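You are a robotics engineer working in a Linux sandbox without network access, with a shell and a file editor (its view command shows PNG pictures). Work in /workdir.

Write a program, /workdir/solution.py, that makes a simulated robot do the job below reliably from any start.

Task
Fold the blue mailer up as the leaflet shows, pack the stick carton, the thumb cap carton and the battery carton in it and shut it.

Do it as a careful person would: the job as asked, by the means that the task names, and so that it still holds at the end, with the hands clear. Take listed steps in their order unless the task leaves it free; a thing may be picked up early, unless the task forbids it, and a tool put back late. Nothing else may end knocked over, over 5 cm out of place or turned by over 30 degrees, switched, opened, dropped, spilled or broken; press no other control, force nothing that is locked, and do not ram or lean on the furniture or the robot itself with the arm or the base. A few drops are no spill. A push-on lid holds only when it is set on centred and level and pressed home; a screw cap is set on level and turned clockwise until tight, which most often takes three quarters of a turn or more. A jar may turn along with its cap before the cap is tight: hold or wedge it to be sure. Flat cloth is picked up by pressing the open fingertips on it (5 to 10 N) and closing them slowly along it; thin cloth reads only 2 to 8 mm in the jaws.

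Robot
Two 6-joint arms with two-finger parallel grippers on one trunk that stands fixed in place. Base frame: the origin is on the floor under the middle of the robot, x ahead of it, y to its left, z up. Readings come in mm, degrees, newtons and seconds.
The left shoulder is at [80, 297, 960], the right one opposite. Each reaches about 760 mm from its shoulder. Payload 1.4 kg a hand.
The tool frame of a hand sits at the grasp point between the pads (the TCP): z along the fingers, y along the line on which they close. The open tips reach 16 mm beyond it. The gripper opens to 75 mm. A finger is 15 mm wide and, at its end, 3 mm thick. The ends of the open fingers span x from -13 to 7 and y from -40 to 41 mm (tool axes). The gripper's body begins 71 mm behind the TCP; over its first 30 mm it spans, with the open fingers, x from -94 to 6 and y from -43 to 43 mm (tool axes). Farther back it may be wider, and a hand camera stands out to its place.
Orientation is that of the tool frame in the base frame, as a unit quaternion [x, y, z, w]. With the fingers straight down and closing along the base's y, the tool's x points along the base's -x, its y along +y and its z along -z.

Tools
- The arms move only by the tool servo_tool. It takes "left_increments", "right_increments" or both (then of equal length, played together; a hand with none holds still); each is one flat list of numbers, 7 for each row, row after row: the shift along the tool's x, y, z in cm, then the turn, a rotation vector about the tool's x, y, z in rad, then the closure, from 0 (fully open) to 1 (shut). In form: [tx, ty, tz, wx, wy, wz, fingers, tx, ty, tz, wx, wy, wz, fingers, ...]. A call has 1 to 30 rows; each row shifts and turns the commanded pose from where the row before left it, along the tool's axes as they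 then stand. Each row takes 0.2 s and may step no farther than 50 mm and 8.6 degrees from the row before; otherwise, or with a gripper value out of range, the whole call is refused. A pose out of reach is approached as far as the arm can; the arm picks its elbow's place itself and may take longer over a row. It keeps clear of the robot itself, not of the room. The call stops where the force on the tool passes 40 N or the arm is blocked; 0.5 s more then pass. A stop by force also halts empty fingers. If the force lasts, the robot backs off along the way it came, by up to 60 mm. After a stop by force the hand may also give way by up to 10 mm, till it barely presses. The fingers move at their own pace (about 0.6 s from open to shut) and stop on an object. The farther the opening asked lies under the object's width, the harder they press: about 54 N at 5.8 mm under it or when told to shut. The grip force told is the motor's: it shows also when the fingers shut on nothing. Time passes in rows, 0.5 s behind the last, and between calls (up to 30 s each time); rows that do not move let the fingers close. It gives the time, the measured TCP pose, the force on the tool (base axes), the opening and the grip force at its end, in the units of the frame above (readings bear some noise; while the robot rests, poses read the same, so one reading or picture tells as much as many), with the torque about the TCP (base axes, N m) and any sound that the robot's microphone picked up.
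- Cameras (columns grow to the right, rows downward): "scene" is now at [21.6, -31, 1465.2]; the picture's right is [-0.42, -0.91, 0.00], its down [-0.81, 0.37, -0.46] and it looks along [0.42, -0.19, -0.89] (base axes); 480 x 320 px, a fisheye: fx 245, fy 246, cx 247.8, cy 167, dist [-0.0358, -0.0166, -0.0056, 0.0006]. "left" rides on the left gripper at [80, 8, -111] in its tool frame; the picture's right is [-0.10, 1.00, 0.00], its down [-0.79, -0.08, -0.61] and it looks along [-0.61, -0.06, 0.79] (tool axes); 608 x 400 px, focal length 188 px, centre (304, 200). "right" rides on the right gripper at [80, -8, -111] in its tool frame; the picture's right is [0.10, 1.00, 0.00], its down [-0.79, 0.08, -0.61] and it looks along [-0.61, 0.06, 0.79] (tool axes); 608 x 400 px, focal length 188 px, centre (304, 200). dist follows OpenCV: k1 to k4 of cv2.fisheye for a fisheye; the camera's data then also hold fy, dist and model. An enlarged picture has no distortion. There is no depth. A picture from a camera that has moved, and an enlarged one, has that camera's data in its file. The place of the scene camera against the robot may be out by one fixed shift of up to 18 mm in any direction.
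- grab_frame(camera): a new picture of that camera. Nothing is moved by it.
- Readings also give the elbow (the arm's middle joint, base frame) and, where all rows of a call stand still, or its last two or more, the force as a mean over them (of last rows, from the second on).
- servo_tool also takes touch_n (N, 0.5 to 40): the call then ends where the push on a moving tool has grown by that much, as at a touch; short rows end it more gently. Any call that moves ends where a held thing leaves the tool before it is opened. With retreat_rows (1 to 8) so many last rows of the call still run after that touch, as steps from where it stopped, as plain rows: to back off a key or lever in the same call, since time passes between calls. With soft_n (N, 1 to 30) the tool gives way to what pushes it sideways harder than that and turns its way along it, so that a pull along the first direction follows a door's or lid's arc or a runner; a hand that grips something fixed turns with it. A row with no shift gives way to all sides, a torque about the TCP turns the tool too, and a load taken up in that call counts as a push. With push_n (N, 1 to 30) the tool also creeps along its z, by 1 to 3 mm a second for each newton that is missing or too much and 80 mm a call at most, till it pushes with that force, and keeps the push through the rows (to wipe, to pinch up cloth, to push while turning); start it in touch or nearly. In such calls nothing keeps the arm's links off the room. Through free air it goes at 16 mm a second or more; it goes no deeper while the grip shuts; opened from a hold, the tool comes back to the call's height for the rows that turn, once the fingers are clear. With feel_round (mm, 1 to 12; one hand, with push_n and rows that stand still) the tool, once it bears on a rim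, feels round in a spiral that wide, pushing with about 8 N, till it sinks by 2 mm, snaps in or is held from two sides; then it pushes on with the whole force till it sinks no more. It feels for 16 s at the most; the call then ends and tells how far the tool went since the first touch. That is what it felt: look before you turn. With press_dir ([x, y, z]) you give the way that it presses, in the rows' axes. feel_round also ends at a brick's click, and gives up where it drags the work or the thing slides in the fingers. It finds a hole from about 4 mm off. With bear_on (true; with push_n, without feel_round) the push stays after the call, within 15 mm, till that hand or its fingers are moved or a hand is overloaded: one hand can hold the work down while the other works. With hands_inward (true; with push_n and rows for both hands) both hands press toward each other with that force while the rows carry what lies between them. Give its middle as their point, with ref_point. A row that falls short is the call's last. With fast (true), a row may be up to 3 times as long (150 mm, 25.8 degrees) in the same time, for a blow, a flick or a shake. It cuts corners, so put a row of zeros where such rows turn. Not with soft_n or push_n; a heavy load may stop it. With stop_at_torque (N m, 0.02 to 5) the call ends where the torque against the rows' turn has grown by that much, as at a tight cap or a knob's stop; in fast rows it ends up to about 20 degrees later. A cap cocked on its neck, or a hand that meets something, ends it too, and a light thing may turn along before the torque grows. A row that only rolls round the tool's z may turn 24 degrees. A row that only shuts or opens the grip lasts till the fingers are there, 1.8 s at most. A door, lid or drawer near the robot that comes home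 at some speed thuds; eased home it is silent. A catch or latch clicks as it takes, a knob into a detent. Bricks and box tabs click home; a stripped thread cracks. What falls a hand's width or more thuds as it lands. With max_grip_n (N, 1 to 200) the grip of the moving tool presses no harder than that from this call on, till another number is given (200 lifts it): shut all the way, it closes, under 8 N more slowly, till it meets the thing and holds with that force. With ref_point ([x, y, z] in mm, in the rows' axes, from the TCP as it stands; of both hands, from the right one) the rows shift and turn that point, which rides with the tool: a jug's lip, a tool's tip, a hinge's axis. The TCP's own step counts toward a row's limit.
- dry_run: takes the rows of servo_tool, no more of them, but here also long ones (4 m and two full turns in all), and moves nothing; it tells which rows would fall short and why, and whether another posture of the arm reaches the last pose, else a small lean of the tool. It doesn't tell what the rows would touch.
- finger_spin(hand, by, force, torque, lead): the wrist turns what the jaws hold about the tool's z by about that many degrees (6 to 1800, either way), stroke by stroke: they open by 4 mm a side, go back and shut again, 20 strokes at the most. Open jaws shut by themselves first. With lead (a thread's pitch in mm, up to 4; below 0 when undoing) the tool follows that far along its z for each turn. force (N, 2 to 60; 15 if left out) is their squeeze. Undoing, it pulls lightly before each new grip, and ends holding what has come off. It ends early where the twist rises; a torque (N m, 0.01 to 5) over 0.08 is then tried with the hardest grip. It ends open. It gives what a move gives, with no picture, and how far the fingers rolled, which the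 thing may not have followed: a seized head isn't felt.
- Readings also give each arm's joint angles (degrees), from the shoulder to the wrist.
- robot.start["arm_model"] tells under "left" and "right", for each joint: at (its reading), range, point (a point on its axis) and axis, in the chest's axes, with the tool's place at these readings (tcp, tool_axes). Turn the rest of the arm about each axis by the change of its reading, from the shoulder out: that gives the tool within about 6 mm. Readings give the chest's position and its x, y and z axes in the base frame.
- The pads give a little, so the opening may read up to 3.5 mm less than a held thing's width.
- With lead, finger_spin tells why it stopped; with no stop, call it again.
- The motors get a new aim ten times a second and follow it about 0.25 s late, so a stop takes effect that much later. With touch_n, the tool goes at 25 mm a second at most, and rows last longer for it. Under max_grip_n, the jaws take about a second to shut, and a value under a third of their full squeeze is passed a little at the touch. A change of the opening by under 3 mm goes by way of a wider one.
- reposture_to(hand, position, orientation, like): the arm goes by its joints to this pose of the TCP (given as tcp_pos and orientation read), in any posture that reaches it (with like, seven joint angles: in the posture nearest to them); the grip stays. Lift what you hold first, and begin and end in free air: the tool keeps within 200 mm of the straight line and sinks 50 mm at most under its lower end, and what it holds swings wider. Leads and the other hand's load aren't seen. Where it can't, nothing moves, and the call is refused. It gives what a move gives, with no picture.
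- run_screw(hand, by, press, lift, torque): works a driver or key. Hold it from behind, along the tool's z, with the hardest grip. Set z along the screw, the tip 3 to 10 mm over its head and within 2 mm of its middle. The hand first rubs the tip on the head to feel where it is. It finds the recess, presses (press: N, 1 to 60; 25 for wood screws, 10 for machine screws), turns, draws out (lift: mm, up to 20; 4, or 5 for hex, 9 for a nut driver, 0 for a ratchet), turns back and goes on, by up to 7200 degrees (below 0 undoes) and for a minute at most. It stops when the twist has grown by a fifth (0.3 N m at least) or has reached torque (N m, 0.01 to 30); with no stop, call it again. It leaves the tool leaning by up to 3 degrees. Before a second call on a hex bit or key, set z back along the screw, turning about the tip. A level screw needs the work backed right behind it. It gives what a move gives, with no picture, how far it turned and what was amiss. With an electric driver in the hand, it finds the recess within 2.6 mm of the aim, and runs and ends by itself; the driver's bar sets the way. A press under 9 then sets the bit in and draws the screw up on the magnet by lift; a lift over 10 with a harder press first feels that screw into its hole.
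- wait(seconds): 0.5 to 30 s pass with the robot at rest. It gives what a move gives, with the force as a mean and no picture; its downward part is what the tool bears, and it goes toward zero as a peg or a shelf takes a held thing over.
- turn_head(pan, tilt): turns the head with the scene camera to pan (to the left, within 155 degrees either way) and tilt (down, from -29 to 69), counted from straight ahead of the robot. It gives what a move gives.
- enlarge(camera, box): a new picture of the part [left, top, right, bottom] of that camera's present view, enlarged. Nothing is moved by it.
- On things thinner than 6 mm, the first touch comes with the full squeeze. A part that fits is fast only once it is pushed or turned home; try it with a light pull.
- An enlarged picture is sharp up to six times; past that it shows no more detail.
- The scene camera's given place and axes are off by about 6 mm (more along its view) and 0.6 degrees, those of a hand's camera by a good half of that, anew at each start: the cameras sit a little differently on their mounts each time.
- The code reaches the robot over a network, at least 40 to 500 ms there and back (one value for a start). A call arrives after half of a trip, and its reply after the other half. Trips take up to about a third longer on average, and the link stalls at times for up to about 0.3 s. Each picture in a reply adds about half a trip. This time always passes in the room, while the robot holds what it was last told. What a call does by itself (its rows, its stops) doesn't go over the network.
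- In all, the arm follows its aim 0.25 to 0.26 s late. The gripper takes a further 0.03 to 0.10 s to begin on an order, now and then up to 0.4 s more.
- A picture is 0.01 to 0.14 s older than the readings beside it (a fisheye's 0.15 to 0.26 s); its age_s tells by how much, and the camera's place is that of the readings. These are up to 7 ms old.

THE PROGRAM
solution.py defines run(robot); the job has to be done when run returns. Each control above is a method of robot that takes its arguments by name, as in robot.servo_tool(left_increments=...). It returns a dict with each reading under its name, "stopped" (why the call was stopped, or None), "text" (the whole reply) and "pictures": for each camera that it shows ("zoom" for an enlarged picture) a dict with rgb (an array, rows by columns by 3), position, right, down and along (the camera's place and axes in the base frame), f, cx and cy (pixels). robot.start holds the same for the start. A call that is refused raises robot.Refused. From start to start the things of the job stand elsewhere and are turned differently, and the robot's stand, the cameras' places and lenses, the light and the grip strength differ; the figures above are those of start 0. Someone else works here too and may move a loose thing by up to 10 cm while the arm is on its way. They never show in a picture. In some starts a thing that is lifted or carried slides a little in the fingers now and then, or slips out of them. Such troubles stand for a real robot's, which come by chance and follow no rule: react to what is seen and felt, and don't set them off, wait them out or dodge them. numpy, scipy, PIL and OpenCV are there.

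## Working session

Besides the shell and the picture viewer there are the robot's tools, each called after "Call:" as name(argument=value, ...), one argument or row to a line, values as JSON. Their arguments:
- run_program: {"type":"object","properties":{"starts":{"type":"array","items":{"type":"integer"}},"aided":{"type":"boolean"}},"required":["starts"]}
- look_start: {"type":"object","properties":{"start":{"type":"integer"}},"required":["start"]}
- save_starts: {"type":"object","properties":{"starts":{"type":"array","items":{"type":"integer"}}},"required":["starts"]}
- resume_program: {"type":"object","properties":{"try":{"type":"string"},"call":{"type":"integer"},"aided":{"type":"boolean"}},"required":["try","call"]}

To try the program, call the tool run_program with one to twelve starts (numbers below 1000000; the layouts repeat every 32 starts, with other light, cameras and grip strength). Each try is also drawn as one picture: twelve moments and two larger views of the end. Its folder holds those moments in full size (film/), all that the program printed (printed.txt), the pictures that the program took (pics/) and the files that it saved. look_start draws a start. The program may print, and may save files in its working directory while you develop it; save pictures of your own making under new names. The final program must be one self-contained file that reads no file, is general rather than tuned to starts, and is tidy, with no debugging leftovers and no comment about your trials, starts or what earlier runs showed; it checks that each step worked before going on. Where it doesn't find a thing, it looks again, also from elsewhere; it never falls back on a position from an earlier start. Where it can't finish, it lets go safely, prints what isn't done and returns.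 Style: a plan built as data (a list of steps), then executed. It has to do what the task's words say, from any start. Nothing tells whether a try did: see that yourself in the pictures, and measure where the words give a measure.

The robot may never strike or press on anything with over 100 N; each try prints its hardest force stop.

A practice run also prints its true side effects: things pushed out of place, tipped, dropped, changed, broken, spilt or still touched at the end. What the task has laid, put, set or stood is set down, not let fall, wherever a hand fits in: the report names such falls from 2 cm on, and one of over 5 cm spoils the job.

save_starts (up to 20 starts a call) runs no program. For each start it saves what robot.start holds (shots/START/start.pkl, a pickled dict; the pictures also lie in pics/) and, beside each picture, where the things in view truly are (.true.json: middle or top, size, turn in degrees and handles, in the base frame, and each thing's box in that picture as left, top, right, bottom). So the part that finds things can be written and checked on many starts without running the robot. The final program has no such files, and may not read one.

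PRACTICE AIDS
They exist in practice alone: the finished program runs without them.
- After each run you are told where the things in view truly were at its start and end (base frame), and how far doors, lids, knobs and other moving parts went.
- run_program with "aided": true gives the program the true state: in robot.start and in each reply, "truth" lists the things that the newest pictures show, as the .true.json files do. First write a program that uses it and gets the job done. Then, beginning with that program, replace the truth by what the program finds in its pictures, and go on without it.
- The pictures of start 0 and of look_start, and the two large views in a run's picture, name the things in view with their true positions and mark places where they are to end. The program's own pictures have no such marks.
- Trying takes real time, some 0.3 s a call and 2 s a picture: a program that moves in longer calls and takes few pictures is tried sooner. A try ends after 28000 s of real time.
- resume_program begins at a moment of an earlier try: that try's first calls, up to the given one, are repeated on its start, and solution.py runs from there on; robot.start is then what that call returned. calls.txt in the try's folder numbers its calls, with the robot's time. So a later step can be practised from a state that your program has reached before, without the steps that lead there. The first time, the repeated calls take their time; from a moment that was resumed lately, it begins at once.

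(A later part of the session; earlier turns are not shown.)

```bash
cd /workdir && cat src/p5*
```

```text
# ---------------------------------------------------- looking and laying out

def flat_station(job):
    """The front wall's edge is to lie well on the table or well beyond its edge, so that a fingertip gets at it."""
    return job.station(372, 50, 62 if job.table.front > 270 else 150, 205)


def tilt_station(job):
    return job.station(352, 60, -20, 205)


def front_station(job):
    return job.station(392, 50, 55, 205)


def work_station(job):
    return job.station(408, 15, 55, 150)


def packing_station(job):
    return job.station(413, 100, 70, 215) @ Frame(R=turn(Z * 22))


def closing_station(job):
    return job.station(398, 15, 42, 130)


def survey(job):
    for hand in job.hands:
        hand.park()
    job.body.face(*next(job.head_poses))
    job.look_at_blank()
    job.table.measure(job.body.picture("scene"))


def calibrate_hands(job, outlooks):
    """Let each hand's camera see the blank from several poses."""
    for hand in job.hands:
        for pose in outlooks:
            aim = outlook(hand.arm, job.box, *pose)
            if aim:
                hand.go(hand.reach([aim, aim]))
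                sight_blank(job.body, hand.arm, job.box)
        hand.park()
    job.home = np.mean([hand.arm.tool.p - hand.arm.reading.p for hand in job.hands], axis=0)


def calibrated(job):
    """The blank has stayed where it was, and both hands have seen it."""
    before = job.box
    job.look_at_blank()
    if not job.is_at(before, 3, 1):
        for hand in job.hands:
            hand.arm.sightings = [seen for seen in hand.arm.sightings if seen[0] is not before]
        return False
    return all(sum(seen[0] is before for seen in hand.arm.sightings) >= 2 for hand in job.hands)


def slide_blank(job):
    """Press a fingertip of each hand on the blank, and slide and turn it toward its place, stroke by stroke."""
    goal = flat_station(job)
    for _ in range(7):
        if job.is_at(goal, 12, 3):
            return
        start = job.box
        end = start.toward(goal, min(1, 50 / (abs(turn_of(goal.R @ start.R.T)[2]) + 1e-6)))
        middle = start.toward(end, 0.5)

        def touching(hand, share, force=0, up=0, pull=0):
            spot = middle.inverse()(middle((0, 30, BOARD)) - 100 * hand.side * Y)
            point, way = start.toward(end, share)(spot) + up * Z, end(spot) - start(spot)
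            out = (point - shoulder(hand.name)) * (1, 1, 0)
            R = tool_axes(lean(heading(out), np.interp(np.linalg.norm(out), (300, 650), (5, 42))), -out)
            push = pull * way / max(10, np.linalg.norm(way)) - force * Z
            return Aim(Frame(point, R) @ Frame(-HEEL), 0, push, HEEL)

        job.together(lambda hand: hand.reach([touching(hand, 0, up=70), touching(hand, 0, up=12)])
                     + [touching(hand, 0, 1).slowly()] + [touching(hand, 0, 7)] * 2)
        job.together(lambda hand: [touching(hand, share, 7, pull=3) for share in np.linspace(0, 1, 8)]
                     + [touching(hand, 1, 7, pull=3), touching(hand, 1, 7), touching(hand, 1)], step=12)
        job.together(lambda hand: [touching(hand, 1, up=10), touching(hand, 1, up=70)])
        job.together(Hand.parking)
        job.box = end
        job.look_at_blank()


# ----------------------------------------------------------------- cartons

PAD = vec(0, 0, 9)
CARTON_GRIP = 20
LEANING = {"lid": (-45, 30)}
BEDS = (vec(-27, 2, 3), vec(27, 2, 3), vec(0, 2, 20))


def distance(point):
    return np.linalg.norm((point - shoulder("right"))[:2])


def carton_grip(frame, pitch, opening=0, up=0):
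    """The fingers across a carton, the hand leaning by pitch toward the carton's +x end."""
    return Aim(frame @ Frame((0, 0, 12 + up), turned(ALONG, y=pitch)) @ Frame(-PAD), opening, touch=PAD)


def pitches(arm, frame, up):
    """The leans at which the arm reaches a carton that lies so, and can raise it."""
    return [pitch for pitch in (*range(-10, 45, 5), 44, 47)
            if arm.margin([carton_grip(frame, pitch), carton_grip(frame, pitch, up=up)]) > 5]


def grips(arm, frame):
    """The ways of taking a carton that lies so: by which of its ends the hand stands, and its lean."""
    return [(end, pitch) for end in (0, 180) for pitch in pitches(arm, frame @ Frame(R=turn(Z * end)), 50)]


def choose_grip(takes, puts):
    """The best pair of a way of taking and a lean for setting down; they may differ a little."""
    options = [(3 * abs(put - pitch) + abs(pitch - 27), end, pitch, put) for end, pitch in takes for put in puts
               if abs(put - pitch) <= 17]
    return min(options)[1:] if options else None


def pick_up(job, carton, end, pitch):
    hand = job.right

    def grip(opening, up=0):
        return carton_grip(carton.frame @ Frame(R=turn(Z * end)), pitch, opening, up)

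    wide = carton.size[1] + 26
    hand.go(hand.reach([grip(wide, 50)] * 2), grip=FULL_GRIP)
    look_again(job, carton)
    hand.go([grip(wide, 25), grip(wide).slowly(8)])
    hand.go([grip(0)] * 6, grip=CARTON_GRIP)
    if abs(hand.arm.opening - carton.size[2]) < 4:
        across = carton.frame.R[:, 1] * np.sign(carton.frame.R[:, 1] @ (0.5, 1, 0))
        over = grip(OPENING, 20).shifted(55 * across)
        hand.go([grip(OPENING)] * 4 + [grip(OPENING, 20), over.slowly(8), over.shifted(40 * Z)], grip=FULL_GRIP)
        raise Failed(f"the {carton.name} stood on its edge")
    check_held(hand, carton)
    job.carried = (carton, carton.frame @ Frame(R=turn(Z * end)), pitch)
    hand.go([grip(0, 40).slowly(15)])
    check_held(hand, carton)


def look_again(job, carton):
    """See with the hand's camera that the carton still lies where it did."""
    seen = carton.fit(job.body.picture("right"), carton.frame.p)
    if seen is None or np.linalg.norm(seen.p - carton.frame.p) > 15:
        raise Failed(f"the {carton.name} is not where it was")
    carton.frame = level_frame(*seen.p, heading(carton.frame.R[:, 0])
                               + wrap(heading(seen.R[:, 0]) - heading(carton.frame.R[:, 0]), 180))


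def check_held(hand, carton):
    if abs(hand.arm.opening - carton.size[1]) > 6:
        raise Failed(f"the {carton.name} is not in the fingers")


def work_area(job):
    """The cells of the table that the blank or a low hand will pass over."""
    stations = [job.box, flat_station(job), tilt_station(job)]
    area = job.table.under_blank([a.toward(b, share) for a, b in zip(stations, stations[1:])
                                  for share in np.linspace(0, 1, 30)])
    for station in (tilt_station(job), front_station(job), work_station(job)):
        job.table.fill(area, station([(0, -110, 0), (340, -110, 0), (340, 62, 0), (0, 62, 0)]))
    return cv2.dilate(area, cv2.getStructuringElement(cv2.MORPH_ELLIPSE, (7, 7)))


def overlaps(job, area, carton, frame, grown=(0, 0)):
    return job.table.sample(area, frame(carton.footprint(grown))).any()


def under_others(job, carton):
    area = np.zeros(job.table.SHAPE, np.uint8)
    for other in job.cartons:
        if other is not carton and other not in job.packed:
            job.table.fill(area, other.frame(other.outline((6, 6))))
    return area


def lower(hand, carton, place, put, pitch):
    """Carry the carton to a place and lower it; if something else lies there, raise it again and give False."""
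    above, down = (carton_grip(place, put, up=up) for up in (45, carton.size[0] / 2 * sin(abs(put - pitch))))
    hand.go(hand.reach([above]))
    check_held(hand, carton)
    hand.go([down.shifted(Z * 22), down.shifted(Z * 8).slowly(), down.slowly(2), down.shifted(STILL, -Z)])
    if hand.miss()[2] > 9:
        hand.go([above])
        return False
    return True


def leave(job, carton, place, put):
    """Open the fingers from a carton that stands on the table, and rise."""
    hand, wide = job.right, carton.size[1] + 14
    carton.frame, job.carried = place, None
    hand.go([hand.arm.aim.opened(wide)] * 3 + [carton_grip(place, put, wide, 50)], grip=FULL_GRIP)


def put_back(job):
    """Set the carton that is being carried down where it was taken from."""
    hand, (carton, place, pitch) = job.right, job.carried
    job.carried = None
    check_held(hand, carton)
    x, _, z = job.box.inverse()(hand.arm.tool.p)
    if x < 200 and job.angles["back"]:
        risen = Aim(hand.arm.tool).shifted(Z * max(0, 112 - z))
        hand.go([risen.slowly(12), risen.shifted(job.box.R @ vec(205 - x, -20, 0))])
    lower(hand, carton, place, pitch, pitch)
    leave(job, carton, place, pitch)


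def carry_aside(job, carton, within=np.inf):
    """Carry a carton to the nearest place out of the work's way; False if there is none to be reached."""
    hand, table = job.right, job.table
    takes, taken, barred = grips(hand.arm, carton.frame), under_others(job, carton), job.work_area | 1 - table.top
    spots = [vec(x, y, table.height) for x in np.arange(table.front + 40, 720, 6)
             for y in np.arange(table.right + 24, table.right + 200, 12)]
    for place in (level_frame(*spot, 180) for spot in sorted(spots, key=distance) if distance(spot) < within):
        if takes and not overlaps(job, barred, carton, place) and not overlaps(job, taken, carton, place, (0, 16)):
            choice = choose_grip(takes, pitches(hand.arm, place, 45))
            if choice:
                break
    else:
        return False
    end, pitch, put = choice
    pick_up(job, carton, end, pitch)
    if lower(hand, carton, place, put, pitch):
        leave(job, carton, place, put)
    else:
        put_back(job)
    return True


def draw_near(job, carton, mailer):
    """Hook a finger over a carton that lies too far off to be gripped, and slide it nearer; False if it can't be."""
    hand, start = job.right, carton.frame
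    out = heading(start.p - shoulder("right"))
    barred = under_others(job, carton) | mailer | 1 - job.table.top
    shifts = [length * vec(cos(out + aside), sin(out + aside), 0) for length in range(-50, -180, -15)
              for aside in (0, 15, -15, 30, -30, 45, 60)]
    for shift in shifts:
        if grips(hand.arm, Frame(start.p + 0.8 * shift, start.R)) and not any(
                overlaps(job, barred, carton, Frame(start.p + share * shift, start.R)) for share in (0.4, 0.7, 1)):
            break
    else:
        return False

    def touching(beyond, tilt, share=0.0, force=0, up=0):
        outward = lean(out, 90)
        edge = (carton.size[:2] / 2 / np.maximum(np.abs(outward @ carton.frame.R)[:2], 0.01)).min()
        sunk = max(0, beyond) * cos(tilt + 13) / sin(tilt + 13)
        point = carton.frame.p + (edge + beyond) * outward + share * shift + Z * (carton.size[2] - sunk + up)
        return Aim(Frame(point, tool_axes(lean(out, tilt), lean(out - 90, 90))) @ Frame(-TIP), 0,
                   force * (0.4 * unit(shift) - Z))

    poses = [(beyond, tilt) for beyond in (15, -8, -16, -24) for tilt in range(42, 64, 3)
             if hand.arm.margin([touching(beyond, tilt), touching(beyond, tilt, up=45)]) > 4]
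    if not poses:
        return False
    pose = poses[0]
    stroke = 1 if pose[0] > 0 else min(1, 45 / np.linalg.norm(shift))
    hand.go(hand.reach([touching(*pose, up=45)] * 2))
    look_again(job, carton)
    hand.go([touching(*pose, up=12), touching(*pose).slowly(), touching(*pose, 0, 3)]
            + [touching(*pose, share, 3).slowly(10) for share in (0.05, stroke)]
            + [touching(*pose, stroke)] * 2 + [touching(*pose, stroke - 0.05, up=55)])
    return True


def find_cartons(job):
    """The cartons that are not packed yet, as they lie now, the nearest first."""
    for hand in job.hands:
        hand.park()
    cartons = [carton for carton in job.cartons if carton not in job.packed]
    for carton in cartons:
        job.look_for(carton)
    return sorted(cartons, key=lambda carton: distance(carton.frame.p))


def clear_cartons(job):
    """Move the cartons that are in the work's way to the side of the table."""
    job.work_area = work_area(job)
    core = cv2.erode(job.work_area, np.ones((5, 5)))
    for _ in range(12):
        cartons = find_cartons(job)
        misplaced = [carton for carton in cartons if overlaps(job, core, carton, carton.frame)]
        if not misplaced:
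            return
        blank = job.table.under_blank([job.box])
        if not (any(carry_aside(job, carton) for carton in misplaced)
                or any(draw_near(job, carton, blank) for carton in misplaced if not grips(job.right.arm, carton.frame))
                or any(carry_aside(job, carton, distance(carton.frame.p) - 10) for carton in cartons)):
            break
    raise Failed("there is no room for the cartons")


def note_packed(job):
    """Count as packed each carton of whose colour a wide patch shows in the box's opening."""
    job.right.park()
    job.look(LEANING)
    view = job.body.close_up(job.box((0, 0, 40)), 130)
    opening = job.box(np.moveaxis(np.mgrid[-76:77:2, -46:47:2, 72:73][..., 0], 0, -1))
    for carton in job.cartons:
        patch = cv2.blur(view.sample(np.float32(view.carton(carton.colour, 0.65)), opening), (13, 13), borderType=0)
        if patch.max() > 0.5 and carton not in job.packed:
            job.packed.append(carton)


def pack(job, number):
    """Set the nearest carton down on the next bed in the box."""
    hand, bed = job.right, BEDS[number]

    def place(pitch):
        return job.box @ level_frame(*bed + 1.5 * (pitch - 30) * Y, -90)

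    if len(job.packed) > number:
        return
    for _ in range(4):
        carton = find_cartons(job)[0]
        choice = choose_grip(grips(hand.arm, carton.frame),
                             [put for put in (20, 25, 30, 35) if put in pitches(hand.arm, place(put), 92 - bed[2])])
        if choice:
            break
        box = np.zeros(job.table.SHAPE, np.uint8)
        job.table.fill(box, job.box([(-110, -70, 0), (110, -70, 0), (110, 70, 0), (-110, 70, 0)]))
        if not (carry_aside(job, carton) or draw_near(job, carton, box)):
            break
    if not choice:
        raise Failed(f"the {carton.name} is out of reach")
    end, pitch, put = choice
    pick_up(job, carton, end, pitch)
    over = carton_grip(place(put), put, up=92 - bed[2])
    beside = over.shifted(job.box.R @ vec(205 - bed[0], -20, 0))
    hand.go(hand.reach([beside, over]))
    check_held(hand, carton)
    down = carton_grip(place(put), put, up=1 + carton.size[0] / 2 * sin(abs(put - pitch)))
    wide = carton.size[1] + 6
    hand.go([down.shifted(Z * 15).slowly(12), down.shifted(Z * 6).slowly(), down.slowly(2)])
    job.carried = None
    hand.go([down.opened(wide)] * 3 + [over.opened(wide).slowly(12), beside.opened(wide)], grip=FULL_GRIP)
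    note_packed(job)
```

```bash
cd /workdir && cat src/p6*
```

```text
# ------------------------------------------------------- folding the mailer

ON_BASE = Hold((62, 10, 3), turned(ALONG, y=43), 20, 60, touch=HEEL)
BEHIND_CREASE = Hold((58, 116, 3), turned(ALONG, y=30, x=1.5), 22, OPENING, touch=(7, 37.5, 16),
                     way=((0, 0, 90), (0, 0, 12)))
ON_SIDE = Hold((158, 0, 3), turned(ALONG, y=38), 22, 70, touch=(6, 0, 15))
ON_RIM = Hold((81, -22, 72.5), turned(ACROSS, x=22, y=24), 20, 0, touch=HEEL, way=((28, 0, 70), (10, 0, 25), (3, 0, 8)))
FRONT_TOP = Hold((40, -53, 71.5), turned(ALONG, y=28), 3, 40, BOARD, touch=(0, 1.5, -6), way=((0, 0, 90), (0, 0, 40)))
FRONT_END = Hold((54, -51.5, 51), turned(ALONG, y=40), 12, 40, BOARD, way=((90, -15, 110), (0, 0, 70), (0, 0, 35)))
FRONT_CORNER = Hold((52, -51.5, 60), turned(ALONG, y=53), 18, 36, BOARD, way=((110, 0, 60), (35, 0, 40), (10, 0, 22)))
BACK_EAR = Hold((85, 26.5, 39.5), turned(ACROSS, x=46), 15, 36, BOARD, way=((0, -60, 67),))
SIDE_WALL = Hold((84.8, -3, 38), turned(ACROSS, x=37, y=2), 14, 40, 9.5,
                 way=((80, -40, 110), (0, -20, 70), (0, 0, 40)))

SHUTTING = {"back": (78, 94), "lid": (-10, 95), "tuck": (40, 110)}


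def springs(angle):
    """The part (in radians) of a first bend by this angle that a crease springs back by."""
    return np.radians(min(angle, 0.44 * angle + 5.5))


def resistance(angle):
    """How hard a fresh crease resists a bend by this angle, in the measure of springs."""
    return np.interp(angle, (0, 10, 22, 90, 150), (0, 0.45, 0.72, 0.8, 1.25))


def lid_frame(lid, wall=90):
    return hinge((0, 51.5, 1.5), X, wall) @ hinge((0, 122.3, 1.5), X, lid)


def tuck_frame(lid, tuck, wall=90):
    return lid_frame(lid, wall) @ hinge((0, 221.9, 1.5), X, tuck)


def shift_mailer(job, hand, station, doubts=()):
    """Move the mailer over the table by the panel that the hand pinches."""
    for _ in range(3):
        if job.is_at(station, 10, 3):
            break
        way = [hand.holding(), hand.holding(0, 8 * Z)]
        hand.anchor, job.box = station @ job.box.inverse() @ hand.anchor, station
        hand.go(way + [hand.holding(0, 8 * Z).slowly(12), hand.holding(3).slowly()])
        job.look(doubts)


def carry_mailer(job, hand, station, doubts=()):
    """Move the mailer, and hold it down there."""
    shift_mailer(job, hand, station, doubts)
    hand.bear_down()


def steady(job, hand, hold, doubts=(), station=work_station):
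    """Free this hand, the other holding the mailer; bring the mailer back if it has strayed."""
    hand.relieve(hold, doubts)
    if not job.is_at(station(job), 13, 6):
        carry_mailer(job, hand.other, station(job), doubts)


def lift_front(job):
    """Span the front wall, one fingertip pressed on its crease and the other pad at its edge, and tip the hand."""
    hand = job.left

    def spanning(angle, opening=OPENING, force=0, up=0, width=69):
        return hand.aim((30, -52, BOARD + up), turned(ALONG, y=4, x=-angle), opening, (0, force / 10, -force),
                        (4, -width / 2, 16))

    job.right.park()
    hand.go(hand.reach([spanning(-4, up=up, width=OPENING) for up in (50, 14)])
            + [spanning(-4, force=2, width=OPENING).slowly(), spanning(-4, force=18, width=OPENING)], grip=FULL_GRIP)
    hand.go([spanning(-4, 59, 18)] * 5 + [spanning(angle, 59, 18) for angle in (*np.arange(-3.5, 4, 0.75), 5, 7, 9)]
            + [spanning(angle, 59, 18) for angle in range(12, 37, 3)], grip=8)
    spanned = hand.arm.opening > 60.2
    hand.go([spanning(36, OPENING, 6)] * 3 + [spanning(34), spanning(25, up=30), spanning(10, up=90)], grip=FULL_GRIP)
    hand.park()
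    if not spanned:
        raise Failed("the pad has slipped over the front wall's edge")
    job.angles["front"] = 13
    job.look()


def review_front(job):
    """See how far up the front wall stands; lift its edge anew if it lies low."""
    job.left.park()
    job.look({"front": (0, 110), "back": (0, 95)})
    if job.angles["front"] < 25:
        lift_front(job)


def raise_front(job):
    """Get a pad below the lifted edge of the front wall, push the wall upright, and pinch it."""
    hand, first = job.left, np.clip(job.angles["front"], 8, 88)

    def raising(angle, push=0, opening=OPENING, shift=STILL):
        along, up = vec(0, -cos(angle), sin(angle)), vec(0, sin(angle), cos(angle))
        depth = np.interp(angle, (45, 85), (min(20, 72 * sin(first) - 1), 22))
        R = turned(ALONG, y=np.interp(angle, (20, 60), (20, 28)), x=np.interp(angle, (30, 90), (16, 0)))
        force = -push * along + np.interp(angle, (0, 12, 40, 90), (0, 2, 3, 3.5)) * up * (push > 0)
        return hand.aim(vec(40, -51.5, 1.5) + 70.8 * along - 1.5 * up + shift, R, opening, force,
                        (7 - 7 * depth / 22, max(opening, 3) / 2, 16 - depth))

    job.right.take(ON_BASE)
    hand.free()
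    hand.begin(FRONT_TOP)
    hand.go(hand.reach([raising(first, shift=(0, -12, 40)), raising(first, shift=(0, -12, 10))])
            + [raising(first, shift=-12 * Y).slowly(), raising(first).slowly(), raising(first, 4), raising(first, 7)]
            + [raising(angle, np.interp(angle, (30, 50, 80), (7, 4, 0.1))) for angle in np.arange(first + 3, 90, 3)]
            + [raising(90, 0.1, opening) for opening in (OPENING, 55, 40, 30, 20, 10, 0, 0, 0)], grip=FULL_GRIP)
    hand.bear_down()
    job.angles["front"] = 88
    job.right.release()
    job.look()


def hold_front(job):
    """See that the left hand has the front wall upright by its top."""
    if job.left.hold is not FRONT_TOP:
        review_front(job)
        raise_front(job)


def fold_back(job):
    """Hold the back wall down and turn the base over it by the front wall; set the base down again."""
    hand, holder = job.left, job.right

    def tilted(tilt, pitch, force):
        top = vec(40, 51.5 - 103 * cos(tilt), 1.5 + 103 * sin(tilt)) + turn(X * pitch) @ vec(0, -1.5, 70)
        return hand.aim(top, turned(FRONT_TOP.R, x=pitch), 0, force, FRONT_TOP.touch)

    def bending(tilt, onto_crease=0):
        bend = springs(tilt) + np.radians(np.interp(tilt, (0, 50, 90, 150), (-42, 8, 25, 45)))
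        push = 0.5 + 2.72 * bend + np.interp(tilt, (130, 155), (0, 4))
        return tilted(tilt, np.interp(tilt, (80, 135), (0, -3)),
                      turn(-X * tilt) @ vec(0, onto_crease, push))

    hold_front(job)
    carry_mailer(job, hand, tilt_station(job))
    holder.take(BEHIND_CREASE)
    hand.go([bending(tilt) for tilt in range(5, 121, 5)] + [bending(120, 8)] * 2)
    way = [holder.holding(0, shift) for shift in (STILL, STILL, 8 * Z, (50, 45, 28), (180, 55, 128), (290, -60, 178))]
    holder.hold = holder.anchor = None
    holder.go(way)
    hand.go([bending(tilt, 7) for tilt in range(125, 146, 5)])
    job.body.wait(30)
    hand.go([tilted(tilt, np.interp(tilt, (0, 20, 60, 100, 140), (10, 28, 42, 40, 0)),
                    -Z * np.interp(tilt, (40, 70, 100, 140), (4, 3, 2, 6))) for tilt in range(140, -1, -5)]
            + [hand.holding(6)])
    job.angles["back"] = 65
    job.look({"back": (0, 95)})


def overfold_front(job):
    """Bend the front wall far inward, so that it stays upright; pinch it again by its end."""
    hand = job.left

    def pushing(angle, force=0, opening=30, gap=0):
        up, out = vec(0, -cos(angle), sin(angle)), vec(0, -sin(angle), -cos(angle))
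        drag = np.interp(angle, (90, 110, 140), (1, 2, 0)) * (force > 3)
        return hand.aim(vec(30, -51.5, 1.5) + 53 * up + (1.5 + gap) * out, FRONT_TOP.R, opening,
                        -force * out - drag * up, (5, opening / 2, 16))

    def effort(angle):
        return 5.3 * min(springs(angle), np.radians(angle - 48)) + np.interp(angle, (125, 155), (0, 9))

    hold_front(job)
    carry_mailer(job, hand, front_station(job), {"back": (40, 95)})
    job.right.take(ON_SIDE)
    hand.begin(FRONT_END)
    hand.go([pushing(90, 2, 0)] * 2 + [pushing(90, 3, opening) for opening in (15, 30, 30)]
            + [pushing(angle, effort(angle)) for angle in range(95, 156, 5)])
    job.body.wait(15)
    hand.go([pushing(angle, (angle - 90) / 10) for angle in range(150, 89, -10)] + [pushing(90, gap=13)]
            + [hand.holding(opening=30).slowly(12)] + [hand.holding(opening=width) for width in (20, 10, 0, 0, 0)])
    hand.bear_down()
    job.right.release()
    job.angles.update({"right front ear": -20, "left front ear": -20})
    carry_mailer(job, hand, work_station(job), {"back": (40, 95), "right front ear": (-40, 10),
                                                "left front ear": (-40, 10)})


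def fold_ear(job, hand, wall):
    """Push an ear far inward with the shut fingers while the other hand holds the front wall."""
    end, name = (1 if wall == "back" else -1), f"{hand.name} {wall} ear"

    def pushing(angle, force=0, gap=0, shift=STILL):
        along, out = vec(cos(angle), -end * sin(angle), 0), vec(sin(angle), end * cos(angle), 0)
        if wall == "back":
            R = turned(ACROSS, y=52, z=np.interp(angle, (-30, 60, 150), (0, -8, -35)))
            gap += np.interp(angle, (0, 90, 150), (8, 3, 7))
        else:
            R = turned(ALONG, y=45, z=np.interp(angle, (0, 90, 150), (-32, -15, 8)))
            gap += np.interp(angle, (0, 90, 150), (6, 6, 8))
        slope = turn(X * end * (job.angles[wall] - 90))
        height, down = np.interp(angle, (20, 90), (15, 20)), np.interp(angle, (50, 90), (0.3, 0))
        return hand.aim(vec(85, 51.5 * end, 1.5) + slope @ (height * Z + 37 * along + gap * out) + shift, R, 0,
                        -force * (out + down * Z))

    steady(job, hand, FRONT_END, {"back": (40, 95)})
    first, last = int(min(job.angles[name], 0)) - 5, 153 if wall == "back" else 145
    hand.go(hand.reach([pushing(first, gap=14, shift=(50, 0, 35)), pushing(first, gap=14), pushing(first)])
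            + [pushing(angle, 0.5 + 3.2 * resistance(angle - first)) for angle in range(first + 4, last + 1, 4)])
    job.body.wait(4)
    hand.go([pushing(angle, (angle - 90) / 20) for angle in range(last - 5, 89, -10)]
            + [pushing(85, gap=15), pushing(85, gap=15, shift=(50, 0, 70))])
    job.angles[name] = 85
    job.look({name: (-30, 120), "back": (40, 95)})


def by_ear(hand, wall, opening=0, force=0, back=0):
    """The fingers about a back ear, the back wall being raised by this angle."""
    slope = hinge((0, 51.5, 1.5), X, wall - 90)
    R = slope.R @ BACK_EAR.R
    return hand.aim(slope(BACK_EAR.point) - back * R[:, 2], R, opening, -force * Z)


def raise_back(job, hand):
    """Pinch a back ear and pull the back wall upright by it."""
    steady(job, hand, FRONT_END, {"back": (40, 95)})
    first = job.angles["back"]
    hand.begin(BACK_EAR)
    hand.go(hand.reach([by_ear(hand, first, 36, back=back) for back in (70, 40)]) + [by_ear(hand, first, 36).slowly(10)]
            + [by_ear(hand, first, opening) for opening in (25, 12, 0, 0, 0)], grip=FULL_GRIP)
    hand.go([by_ear(hand, wall, force=(wall - first) / 4) for wall in np.linspace(first, 90, 6)])
    hand.bear_down()
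    hand.other.release()
    job.angles.update({"back": 88, f"{hand.name} back ear": 90})
    job.look({"back": (50, 100), "front": (60, 100)})


def side_axes(pitch):
    return turned(ACROSS, x=np.interp(pitch, (50, 55), (37, 28)), y=pitch)


def under_side(hand, angle, opening=0, force=1.5, out=0, up=0):
    """A fingertip under the side flap, which is raised by this angle."""
    radius = np.interp(angle, (20, 70, 97), (116, 110, 103))
    return hand.aim((88.2 + radius * cos(angle) + out, -3, 1.5 + radius * sin(angle) + up),
                    side_axes(np.interp(angle, (35, 70), (55, 50))), opening,
                    force * vec(-sin(angle), 0, cos(angle)), (0, opening / 2, 16))


def way_under_side(hand, angle):
    """From above to under the side flap, at the height that belongs to this angle."""
    return [under_side(hand, angle, 0, 0, out, up).slowly(step)
            for out, up, step in ((72, 60, 30), (64, 12, 12), (57, 0, 4), (0, 0, 9))]


def by_outside(hand, angle, back=0, force=0):
    """The outer pad of the open fingers on the outer wall, which is raised by this angle."""
    R, out = side_axes(55), vec(sin(angle), 0, -cos(angle))
    point = vec(88.2 + 50 * cos(angle), -4, 1.5 + 50 * sin(angle)) + 1.5 * out
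    return hand.aim(point - back * R[:, 2], R, OPENING, -force * out, (0, -OPENING / 2, 16))


def astride(hand, pitch, width, height, force=(-3, 0, -2), opening=None):
    """The fingers astride the side wall, this far apart, the outer pad on its outside."""
    return hand.aim((89.7, -4, height), side_axes(pitch), width if opening is None else opening, force,
                    (0, -width / 2, 16))


def loosen_side(job, hand, hold):
    """While the other hand lifts the mailer, get under the side flap; bend it up so that it stays off the table."""
    holder, wall = hand.other, f"{hand.name} wall"
    steady(job, hand, hold)
    above, low, *under = way_under_side(hand, 6.5)
    job.body.move({holder.name: [holder.holding(), holder.holding(0, 30 * Z, y=8).slowly(8)],
                   hand.name: hand.reach([above])})
    hand.go([low, *under])
    holder.go([holder.holding(0, 5 * Z).slowly(8), holder.holding().slowly(), holder.holding(hold.force)])
    job.angles[wall] = 12
    job.look({wall: (0, 25)})
    hand.go([under_side(hand, angle) for angle in range(12, 61, 6)], step=12)
    hand.go([under_side(hand, angle, 0, 0) for angle in range(50, 9, -10)] + [low, above])
    job.angles[wall] = 25
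    job.look({wall: (0, 50)})


def roll_side(job, hand, hold):
    """Raise the outer wall and roll the inner wall down over the ears; the back wall leans the lid out of its way."""
    holder = hand.other
    if hold is BACK_EAR:
        if holder.hold is not hold:
            raise_back(job, holder)
        hand.relieve(hold)
        holder.go([by_ear(holder, wall, force=13) for wall in (87, 84, 82)])
    else:
        steady(job, hand, hold)
    if hand.name in job.curled:
        first = np.clip(job.angles[f"{hand.name} wall"] - 14, 20, 70)
        hand.go(hand.reach([by_outside(hand, first, 70), by_outside(hand, first).slowly(10)]))
        raising = [by_outside(hand, angle, force=2) for angle in np.arange(first, 91, 6)]
    else:
        hand.go(hand.reach(way_under_side(hand, 8)))
        raising = ([under_side(hand, angle) for angle in range(12, 73, 6)]
                   + [under_side(hand, *pose) for pose in ((78, 30), (84, 60), (97, 60))])
    hand.go(raising + [astride(hand, *pose) for pose in ((50, 60, 52), (40, 58, 42), (25, 49, 38), (10, 38, 28),
                                                         (3, 34, 22), (0, 34, 12, (-1, 0, -3)))], step=12)
    holder.bear_down()
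    lock_side(job, hand)


def lock_side(job, hand):
    """Squeeze the double wall, draw the inner wall down and press on the top till the tab clicks into its slot."""
    def on_top(height, force=0, y=-10):
        return hand.aim((84, y, height), turned(ALONG, y=20, x=18), 0, -force * Z, (3, 0, 16))

    hand.go([astride(hand, 0, width, 20, -X) for width in (26, 18)] + [astride(hand, 0, 11, 20, STILL, 0)] * 5, grip=26)
    clicks = job.body.clicks
    if hand.pinches(SIDE_WALL.thickness):
        job.curled.add(hand.name)
    for slack, start, press, grips in ((13, 24, 15, (6, 11, 17, 25)), (18, 24, 15, (6, 11, 17, 25)),
                                       (15, 34, 18, (10, 20)), (15, 38, 20, (15, 25))):
        if job.body.clicks > clicks or not hand.pinches(SIDE_WALL.thickness):
            break
        hand.go([astride(hand, 0, 10, height, STILL, opening) for height, opening in ((18, 0), (18, slack), (20, slack))])
        hand.go([astride(hand, 0, 10, start, STILL, opening) for opening in (slack, 0, 0, 0, 0, 0)]
                + [astride(hand, 0, 10, start - drop, -min(1, 0.2 + drop / 15) * press * Z, 0)
                   for drop in (2, 5, 8, 11, 13, 14, 14)], grip=grips[0])
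        for grip in grips[1:]:
            if job.body.clicks == clicks:
                hand.go([hand.arm.aim] * 3, grip=grip)
    hand.go([astride(hand, 0, 10, 13, STILL, opening) for opening in (0, 25, 25, 25, 25)]
            + [astride(hand, 0, 10, 100, STILL, 25).shifted(job.box.R @ Y * -25)], grip=FULL_GRIP)
    hand.go([on_top(100, y=-25), on_top(86), on_top(75, 2).slowly()] + [on_top(75, 25)] * 3
            + [on_top(75), on_top(110)])
    job.angles.update({f"{hand.name} {panel}": 90 for panel in ("wall", "top", "inner", "front ear", "back ear")})
    job.look({f"{hand.name} wall": (30, 95)})


def open_wide(job):
    """Bend the lid back to make room for the hand."""
    hand = job.right

    def pushing(lid, force=0, gap=0):
        frame = lid_frame(lid)
        return hand.aim(frame((55, 187, BOARD + gap)), turned(ALONG, y=35, x=45 + lid / 5), 0, -force * frame.R[:, 2],
                        (3, 0, 16))

    for _ in range(2):
        steady(job, hand, SIDE_WALL, LEANING)
        hand.go(hand.reach([pushing(0, gap=25), pushing(0, gap=5)])
                + [pushing(-lid, 3 * resistance(lid)) for lid in range(0, 53, 4)], step=12)
        job.body.wait(2)
        hand.go([pushing(lid) for lid in (-40, -25, -10)] + [pushing(0, gap=25)])
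        hand.park()
        job.angles.update({"back": 84, "lid": -20})
        job.look(LEANING)
        if job.angles["lid"] < -10:
            break


def stand_for_packing(job):
    """Stand the box where the cartons can be put in."""
    if job.left.hold is not SIDE_WALL:
        job.left.take(FRONT_CORNER)
    shift_mailer(job, job.left, packing_station(job), LEANING)
    job.left.park()
    job.look(LEANING)


def fold_tuck(job):
    """Pinch the tuck flap and bend it far over, the lid leaning back."""
    hand = job.right

    def by_tuck(lid, tuck, opening=0, back=0, force=0):
        wall, slant = np.interp(lid, (0, 14), (job.angles["back"], 90)), np.interp(tuck, (0, 100), (46, 80))
        frame = tuck_frame(lid, tuck, wall)
        R = lid_frame(max(0, lid + tuck + wall - 90)).R @ tool_axes((-cos(slant), -sin(slant), 0), X)
        return hand.aim(frame((38, 254.9, 1.5)) - back * R[:, 2], R, opening, force * vec(0, cos(lid), sin(lid)))

    def bending(tuck):
        lid = np.interp(tuck, (0, 40, 112), (first, min(first, -8), -35))
        return by_tuck(lid, tuck, force=2.4 * springs(tuck) + 2.8 * springs(-lid))

    job.left.take(FRONT_CORNER)
    carry_mailer(job, job.left, closing_station(job), LEANING)
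    first = max(job.angles["lid"], -25)
    hand.go(hand.reach([by_tuck(first, 0, 40, 55).shifted(job.box.R @ X * 20), by_tuck(first, 0, 40, 45)])
            + [by_tuck(first, 0, 40).slowly(10)] + [by_tuck(first, 0, opening) for opening in (25, 12, 0, 0, 0)],
            grip=FULL_GRIP)
    if not hand.pinches():
        raise Failed("the fingers have not got the tuck flap")
    hand.go([bending(tuck) for tuck in (*range(5, 111, 5), 112, 112)])
    hand.go([by_tuck(*angles) for angles in np.linspace((-35, 112), (14, 57), 12)]
            + [by_tuck(4, 57, opening) for opening in (0, 30, 30, 30)] + [by_tuck(4, 57, 30, 50)])
    hand.park()
    job.angles.update({"lid": 2, "tuck": 57})
    job.look({**LEANING, "tuck": (0, 100)})


def fold_wing(job, hand):
    """Push a wing of the lid round with one pad and squeeze it against the lid."""
    def pushing(angle, force=0, gap=0, shift=STILL):
        along, out = vec(cos(angle), -sin(angle), 0), vec(sin(angle), cos(angle), 0)
        gap += np.interp(angle, (0, 30, 90, 120), (9, 4, 1.5, 1.5))
        point = vec(76.7, 51.5, 103) + np.interp(angle, (90, 150), (38, 34)) * along + gap * out + shift
        opening = np.interp(angle, (20, 80), (10, 56))
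        if angle > 80:
            opening = min(opening, np.interp(angle, (90, 115), (90, 53.5)) - point[1])
        R = turned(ALONG, y=64, z=np.interp(angle, (0, 110), (-8, -3)))
        return hand.aim(point, R, opening, -force * out, (0, opening / 2, 16))

    def effort(angle):
        return 0.5 + 3.75 * resistance(angle) * np.interp(angle, (100, 135), (1, 0.4))

    steady(job, hand, FRONT_CORNER, LEANING, closing_station)
    hand.go(hand.reach([pushing(0, gap=18, shift=(50, 0, 70)), pushing(0, gap=18, shift=40 * X), pushing(0, gap=18)])
            + [pushing(angle, effort(angle) * (angle > 0)) for angle in range(0, 91, 5)], grip=FULL_GRIP)
    hand.go([pushing(angle, effort(angle)) for angle in range(95, 161, 5)], step=12)
    job.body.wait(6)
    hand.go([pushing(angle) for angle in range(150, 89, -10)] + [pushing(88, gap=25), pushing(88, gap=70)])
    name = f"{hand.name} wing"
    job.angles[name] = 92
    job.look({**LEANING, name: (0, 120)})


def lid_slope(job):
    """How far the lid has come over from the upright."""
    return job.angles["back"] + job.angles["lid"] - 90


def look_from_side(job):
    """See with the right hand's camera, level with the top of the lid, how the lid and its flap stand."""
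    hand = job.right
    hand.free()
    beside = hand.aim((130, 0, 108 + 85 * cos(np.clip(lid_slope(job), 25, 90))), turned(ALONG, y=62), OPENING)
    hand.go(hand.reach([beside.shifted(job.box.R @ vec(25, 0, 25)), beside, beside]), grip=FULL_GRIP)
    view = job.body.picture("right")
    card, fingertips = view.card(), int(view.project(hand.arm.tool(TIP))[1]) - 12
    card[:fingertips] = view.blueness()[:fingertips]
    job.look(SHUTTING, [(view, card)])


def tip_lid(job):
    """Push the lid half over with the shut fingers, so that it stays leaning forward."""
    hand = job.right

    def pushing(lid, force=0, gap=0, shift=STILL):
        frame = lid_frame(lid, np.interp(lid, (0, 20), (85, 90)))
        return hand.aim(frame((20, 197, -gap)) + shift, turned(ALONG, y=35, x=np.interp(lid, (0, 40), (0, 10))), 0,
                        force * frame.R[:, 2], (5, 3, 16))

    job.left.take(ON_RIM)
    hand.free()
    job.look(LEANING)
    hand.go(hand.reach([pushing(0, gap=24, shift=shift) for shift in ((130, 0, 40), (40, 0, 35), STILL)])
            + [pushing(lid, 2.6 * resistance(lid)) for lid in (*range(0, 59, 4), 58)], step=16)
    hand.go([pushing(lid) for lid in (50, 40, 30)] + [pushing(24, gap=16), pushing(24, gap=20, shift=(110, 0, 50))])
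    job.angles.update({"back": 88, "lid": 28})
    look_from_side(job)


def on_lid(hand, lid, opening=OPENING, pitch=0, force=0, up=0):
    """The rear fingertip on the lid, the line of the two fingertips sloping by pitch."""
    frame = lid_frame(lid)
    return hand.aim(frame((20, 190.9, -up)), spanning_axes(pitch), opening, force * frame.R[:, 2], (7, -opening / 2, 16))


def spanning_axes(pitch):
    return turned(ALONG, y=np.interp(pitch, (-50, -20, 10), (65, 54, 36)), x=pitch,
                  z=np.interp(pitch, (-50, -10), (-15, 0)))


def tuck_in(job):
    """Span lid and tuck flap, and bring them over with the flap squeezed in, till it is inside the front wall."""
    hand = job.right

    def spanning(lid, tuck, opening=None, up=0):
        front, rear = tuck_frame(lid, tuck)((20, 264.9, 0)), lid_frame(lid)((20, 190.9, 0))
        pitch = heading((rear - front)[1:])
        force = np.clip((tuck - rest) / 45, 0, 1) * lid_frame(lid).R @ vec(0, -3.8, 1.2 * springs(lid))
        return hand.aim((front + rear) / 2 + up * turn(X * pitch) @ Z, spanning_axes(pitch),
                        opening or np.linalg.norm(rear - front), force, HEEL)

    lid, rest = lid_slope(job), job.angles["tuck"]
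    hand.go(hand.reach([spanning(lid, rest, OPENING, up).shifted(job.box.R @ X * aside)
                        for up, aside in ((16, 100), (16, 50), (10, 0))])
            + [spanning(lid, rest, OPENING).slowly(8), spanning(lid, rest), spanning(lid, rest + 6)], grip=FULL_GRIP)
    hand.go([spanning(*angles) for angles in np.linspace((lid, rest + 8), (32, 100), 9)]
            + [spanning(33, angle) for angle in (104, 108, 112, 116, 120, 120, 120)], step=12)
    hand.go([spanning(angle, 120) for angle in range(36, 61, 3)], step=12)
    hand.go([on_lid(hand, lid, opening, pitch, 3)
             for lid, opening, pitch in ((61, 38, 16), (62, 37, 6), (64, 38, -4), (66, 42, -10), (68, 60, -10),
                                         (70, OPENING, -6))], step=12)


def shut_lid(job):
    """Tuck the flap in unless it is in already, and press the lid down till it stays."""
    hand = job.right
    job.left.take(ON_RIM)
    first = lid_slope(job)
    if first < 68:
        tuck_in(job)
    else:
        hand.go(hand.reach([on_lid(hand, min(first, 86), pitch=-6, up=up) for up in (70, 15)]), grip=FULL_GRIP)
    hand.go([on_lid(hand, lid, pitch=-6, force=5).slowly(6) for lid in range(int(max(first, 70)), 91, 4)]
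            + [on_lid(hand, 90, pitch=-6, force=14)] * 3)
    job.body.wait(30)
    hand.go([on_lid(hand, 90, pitch=-6), on_lid(hand, 90, pitch=-6, up=15).slowly(), on_lid(hand, 90, pitch=-6, up=100)])
    job.angles.update({"back": 90, "lid": 86, "tuck": 90})
    job.left.park()
    look_from_side(job)
```

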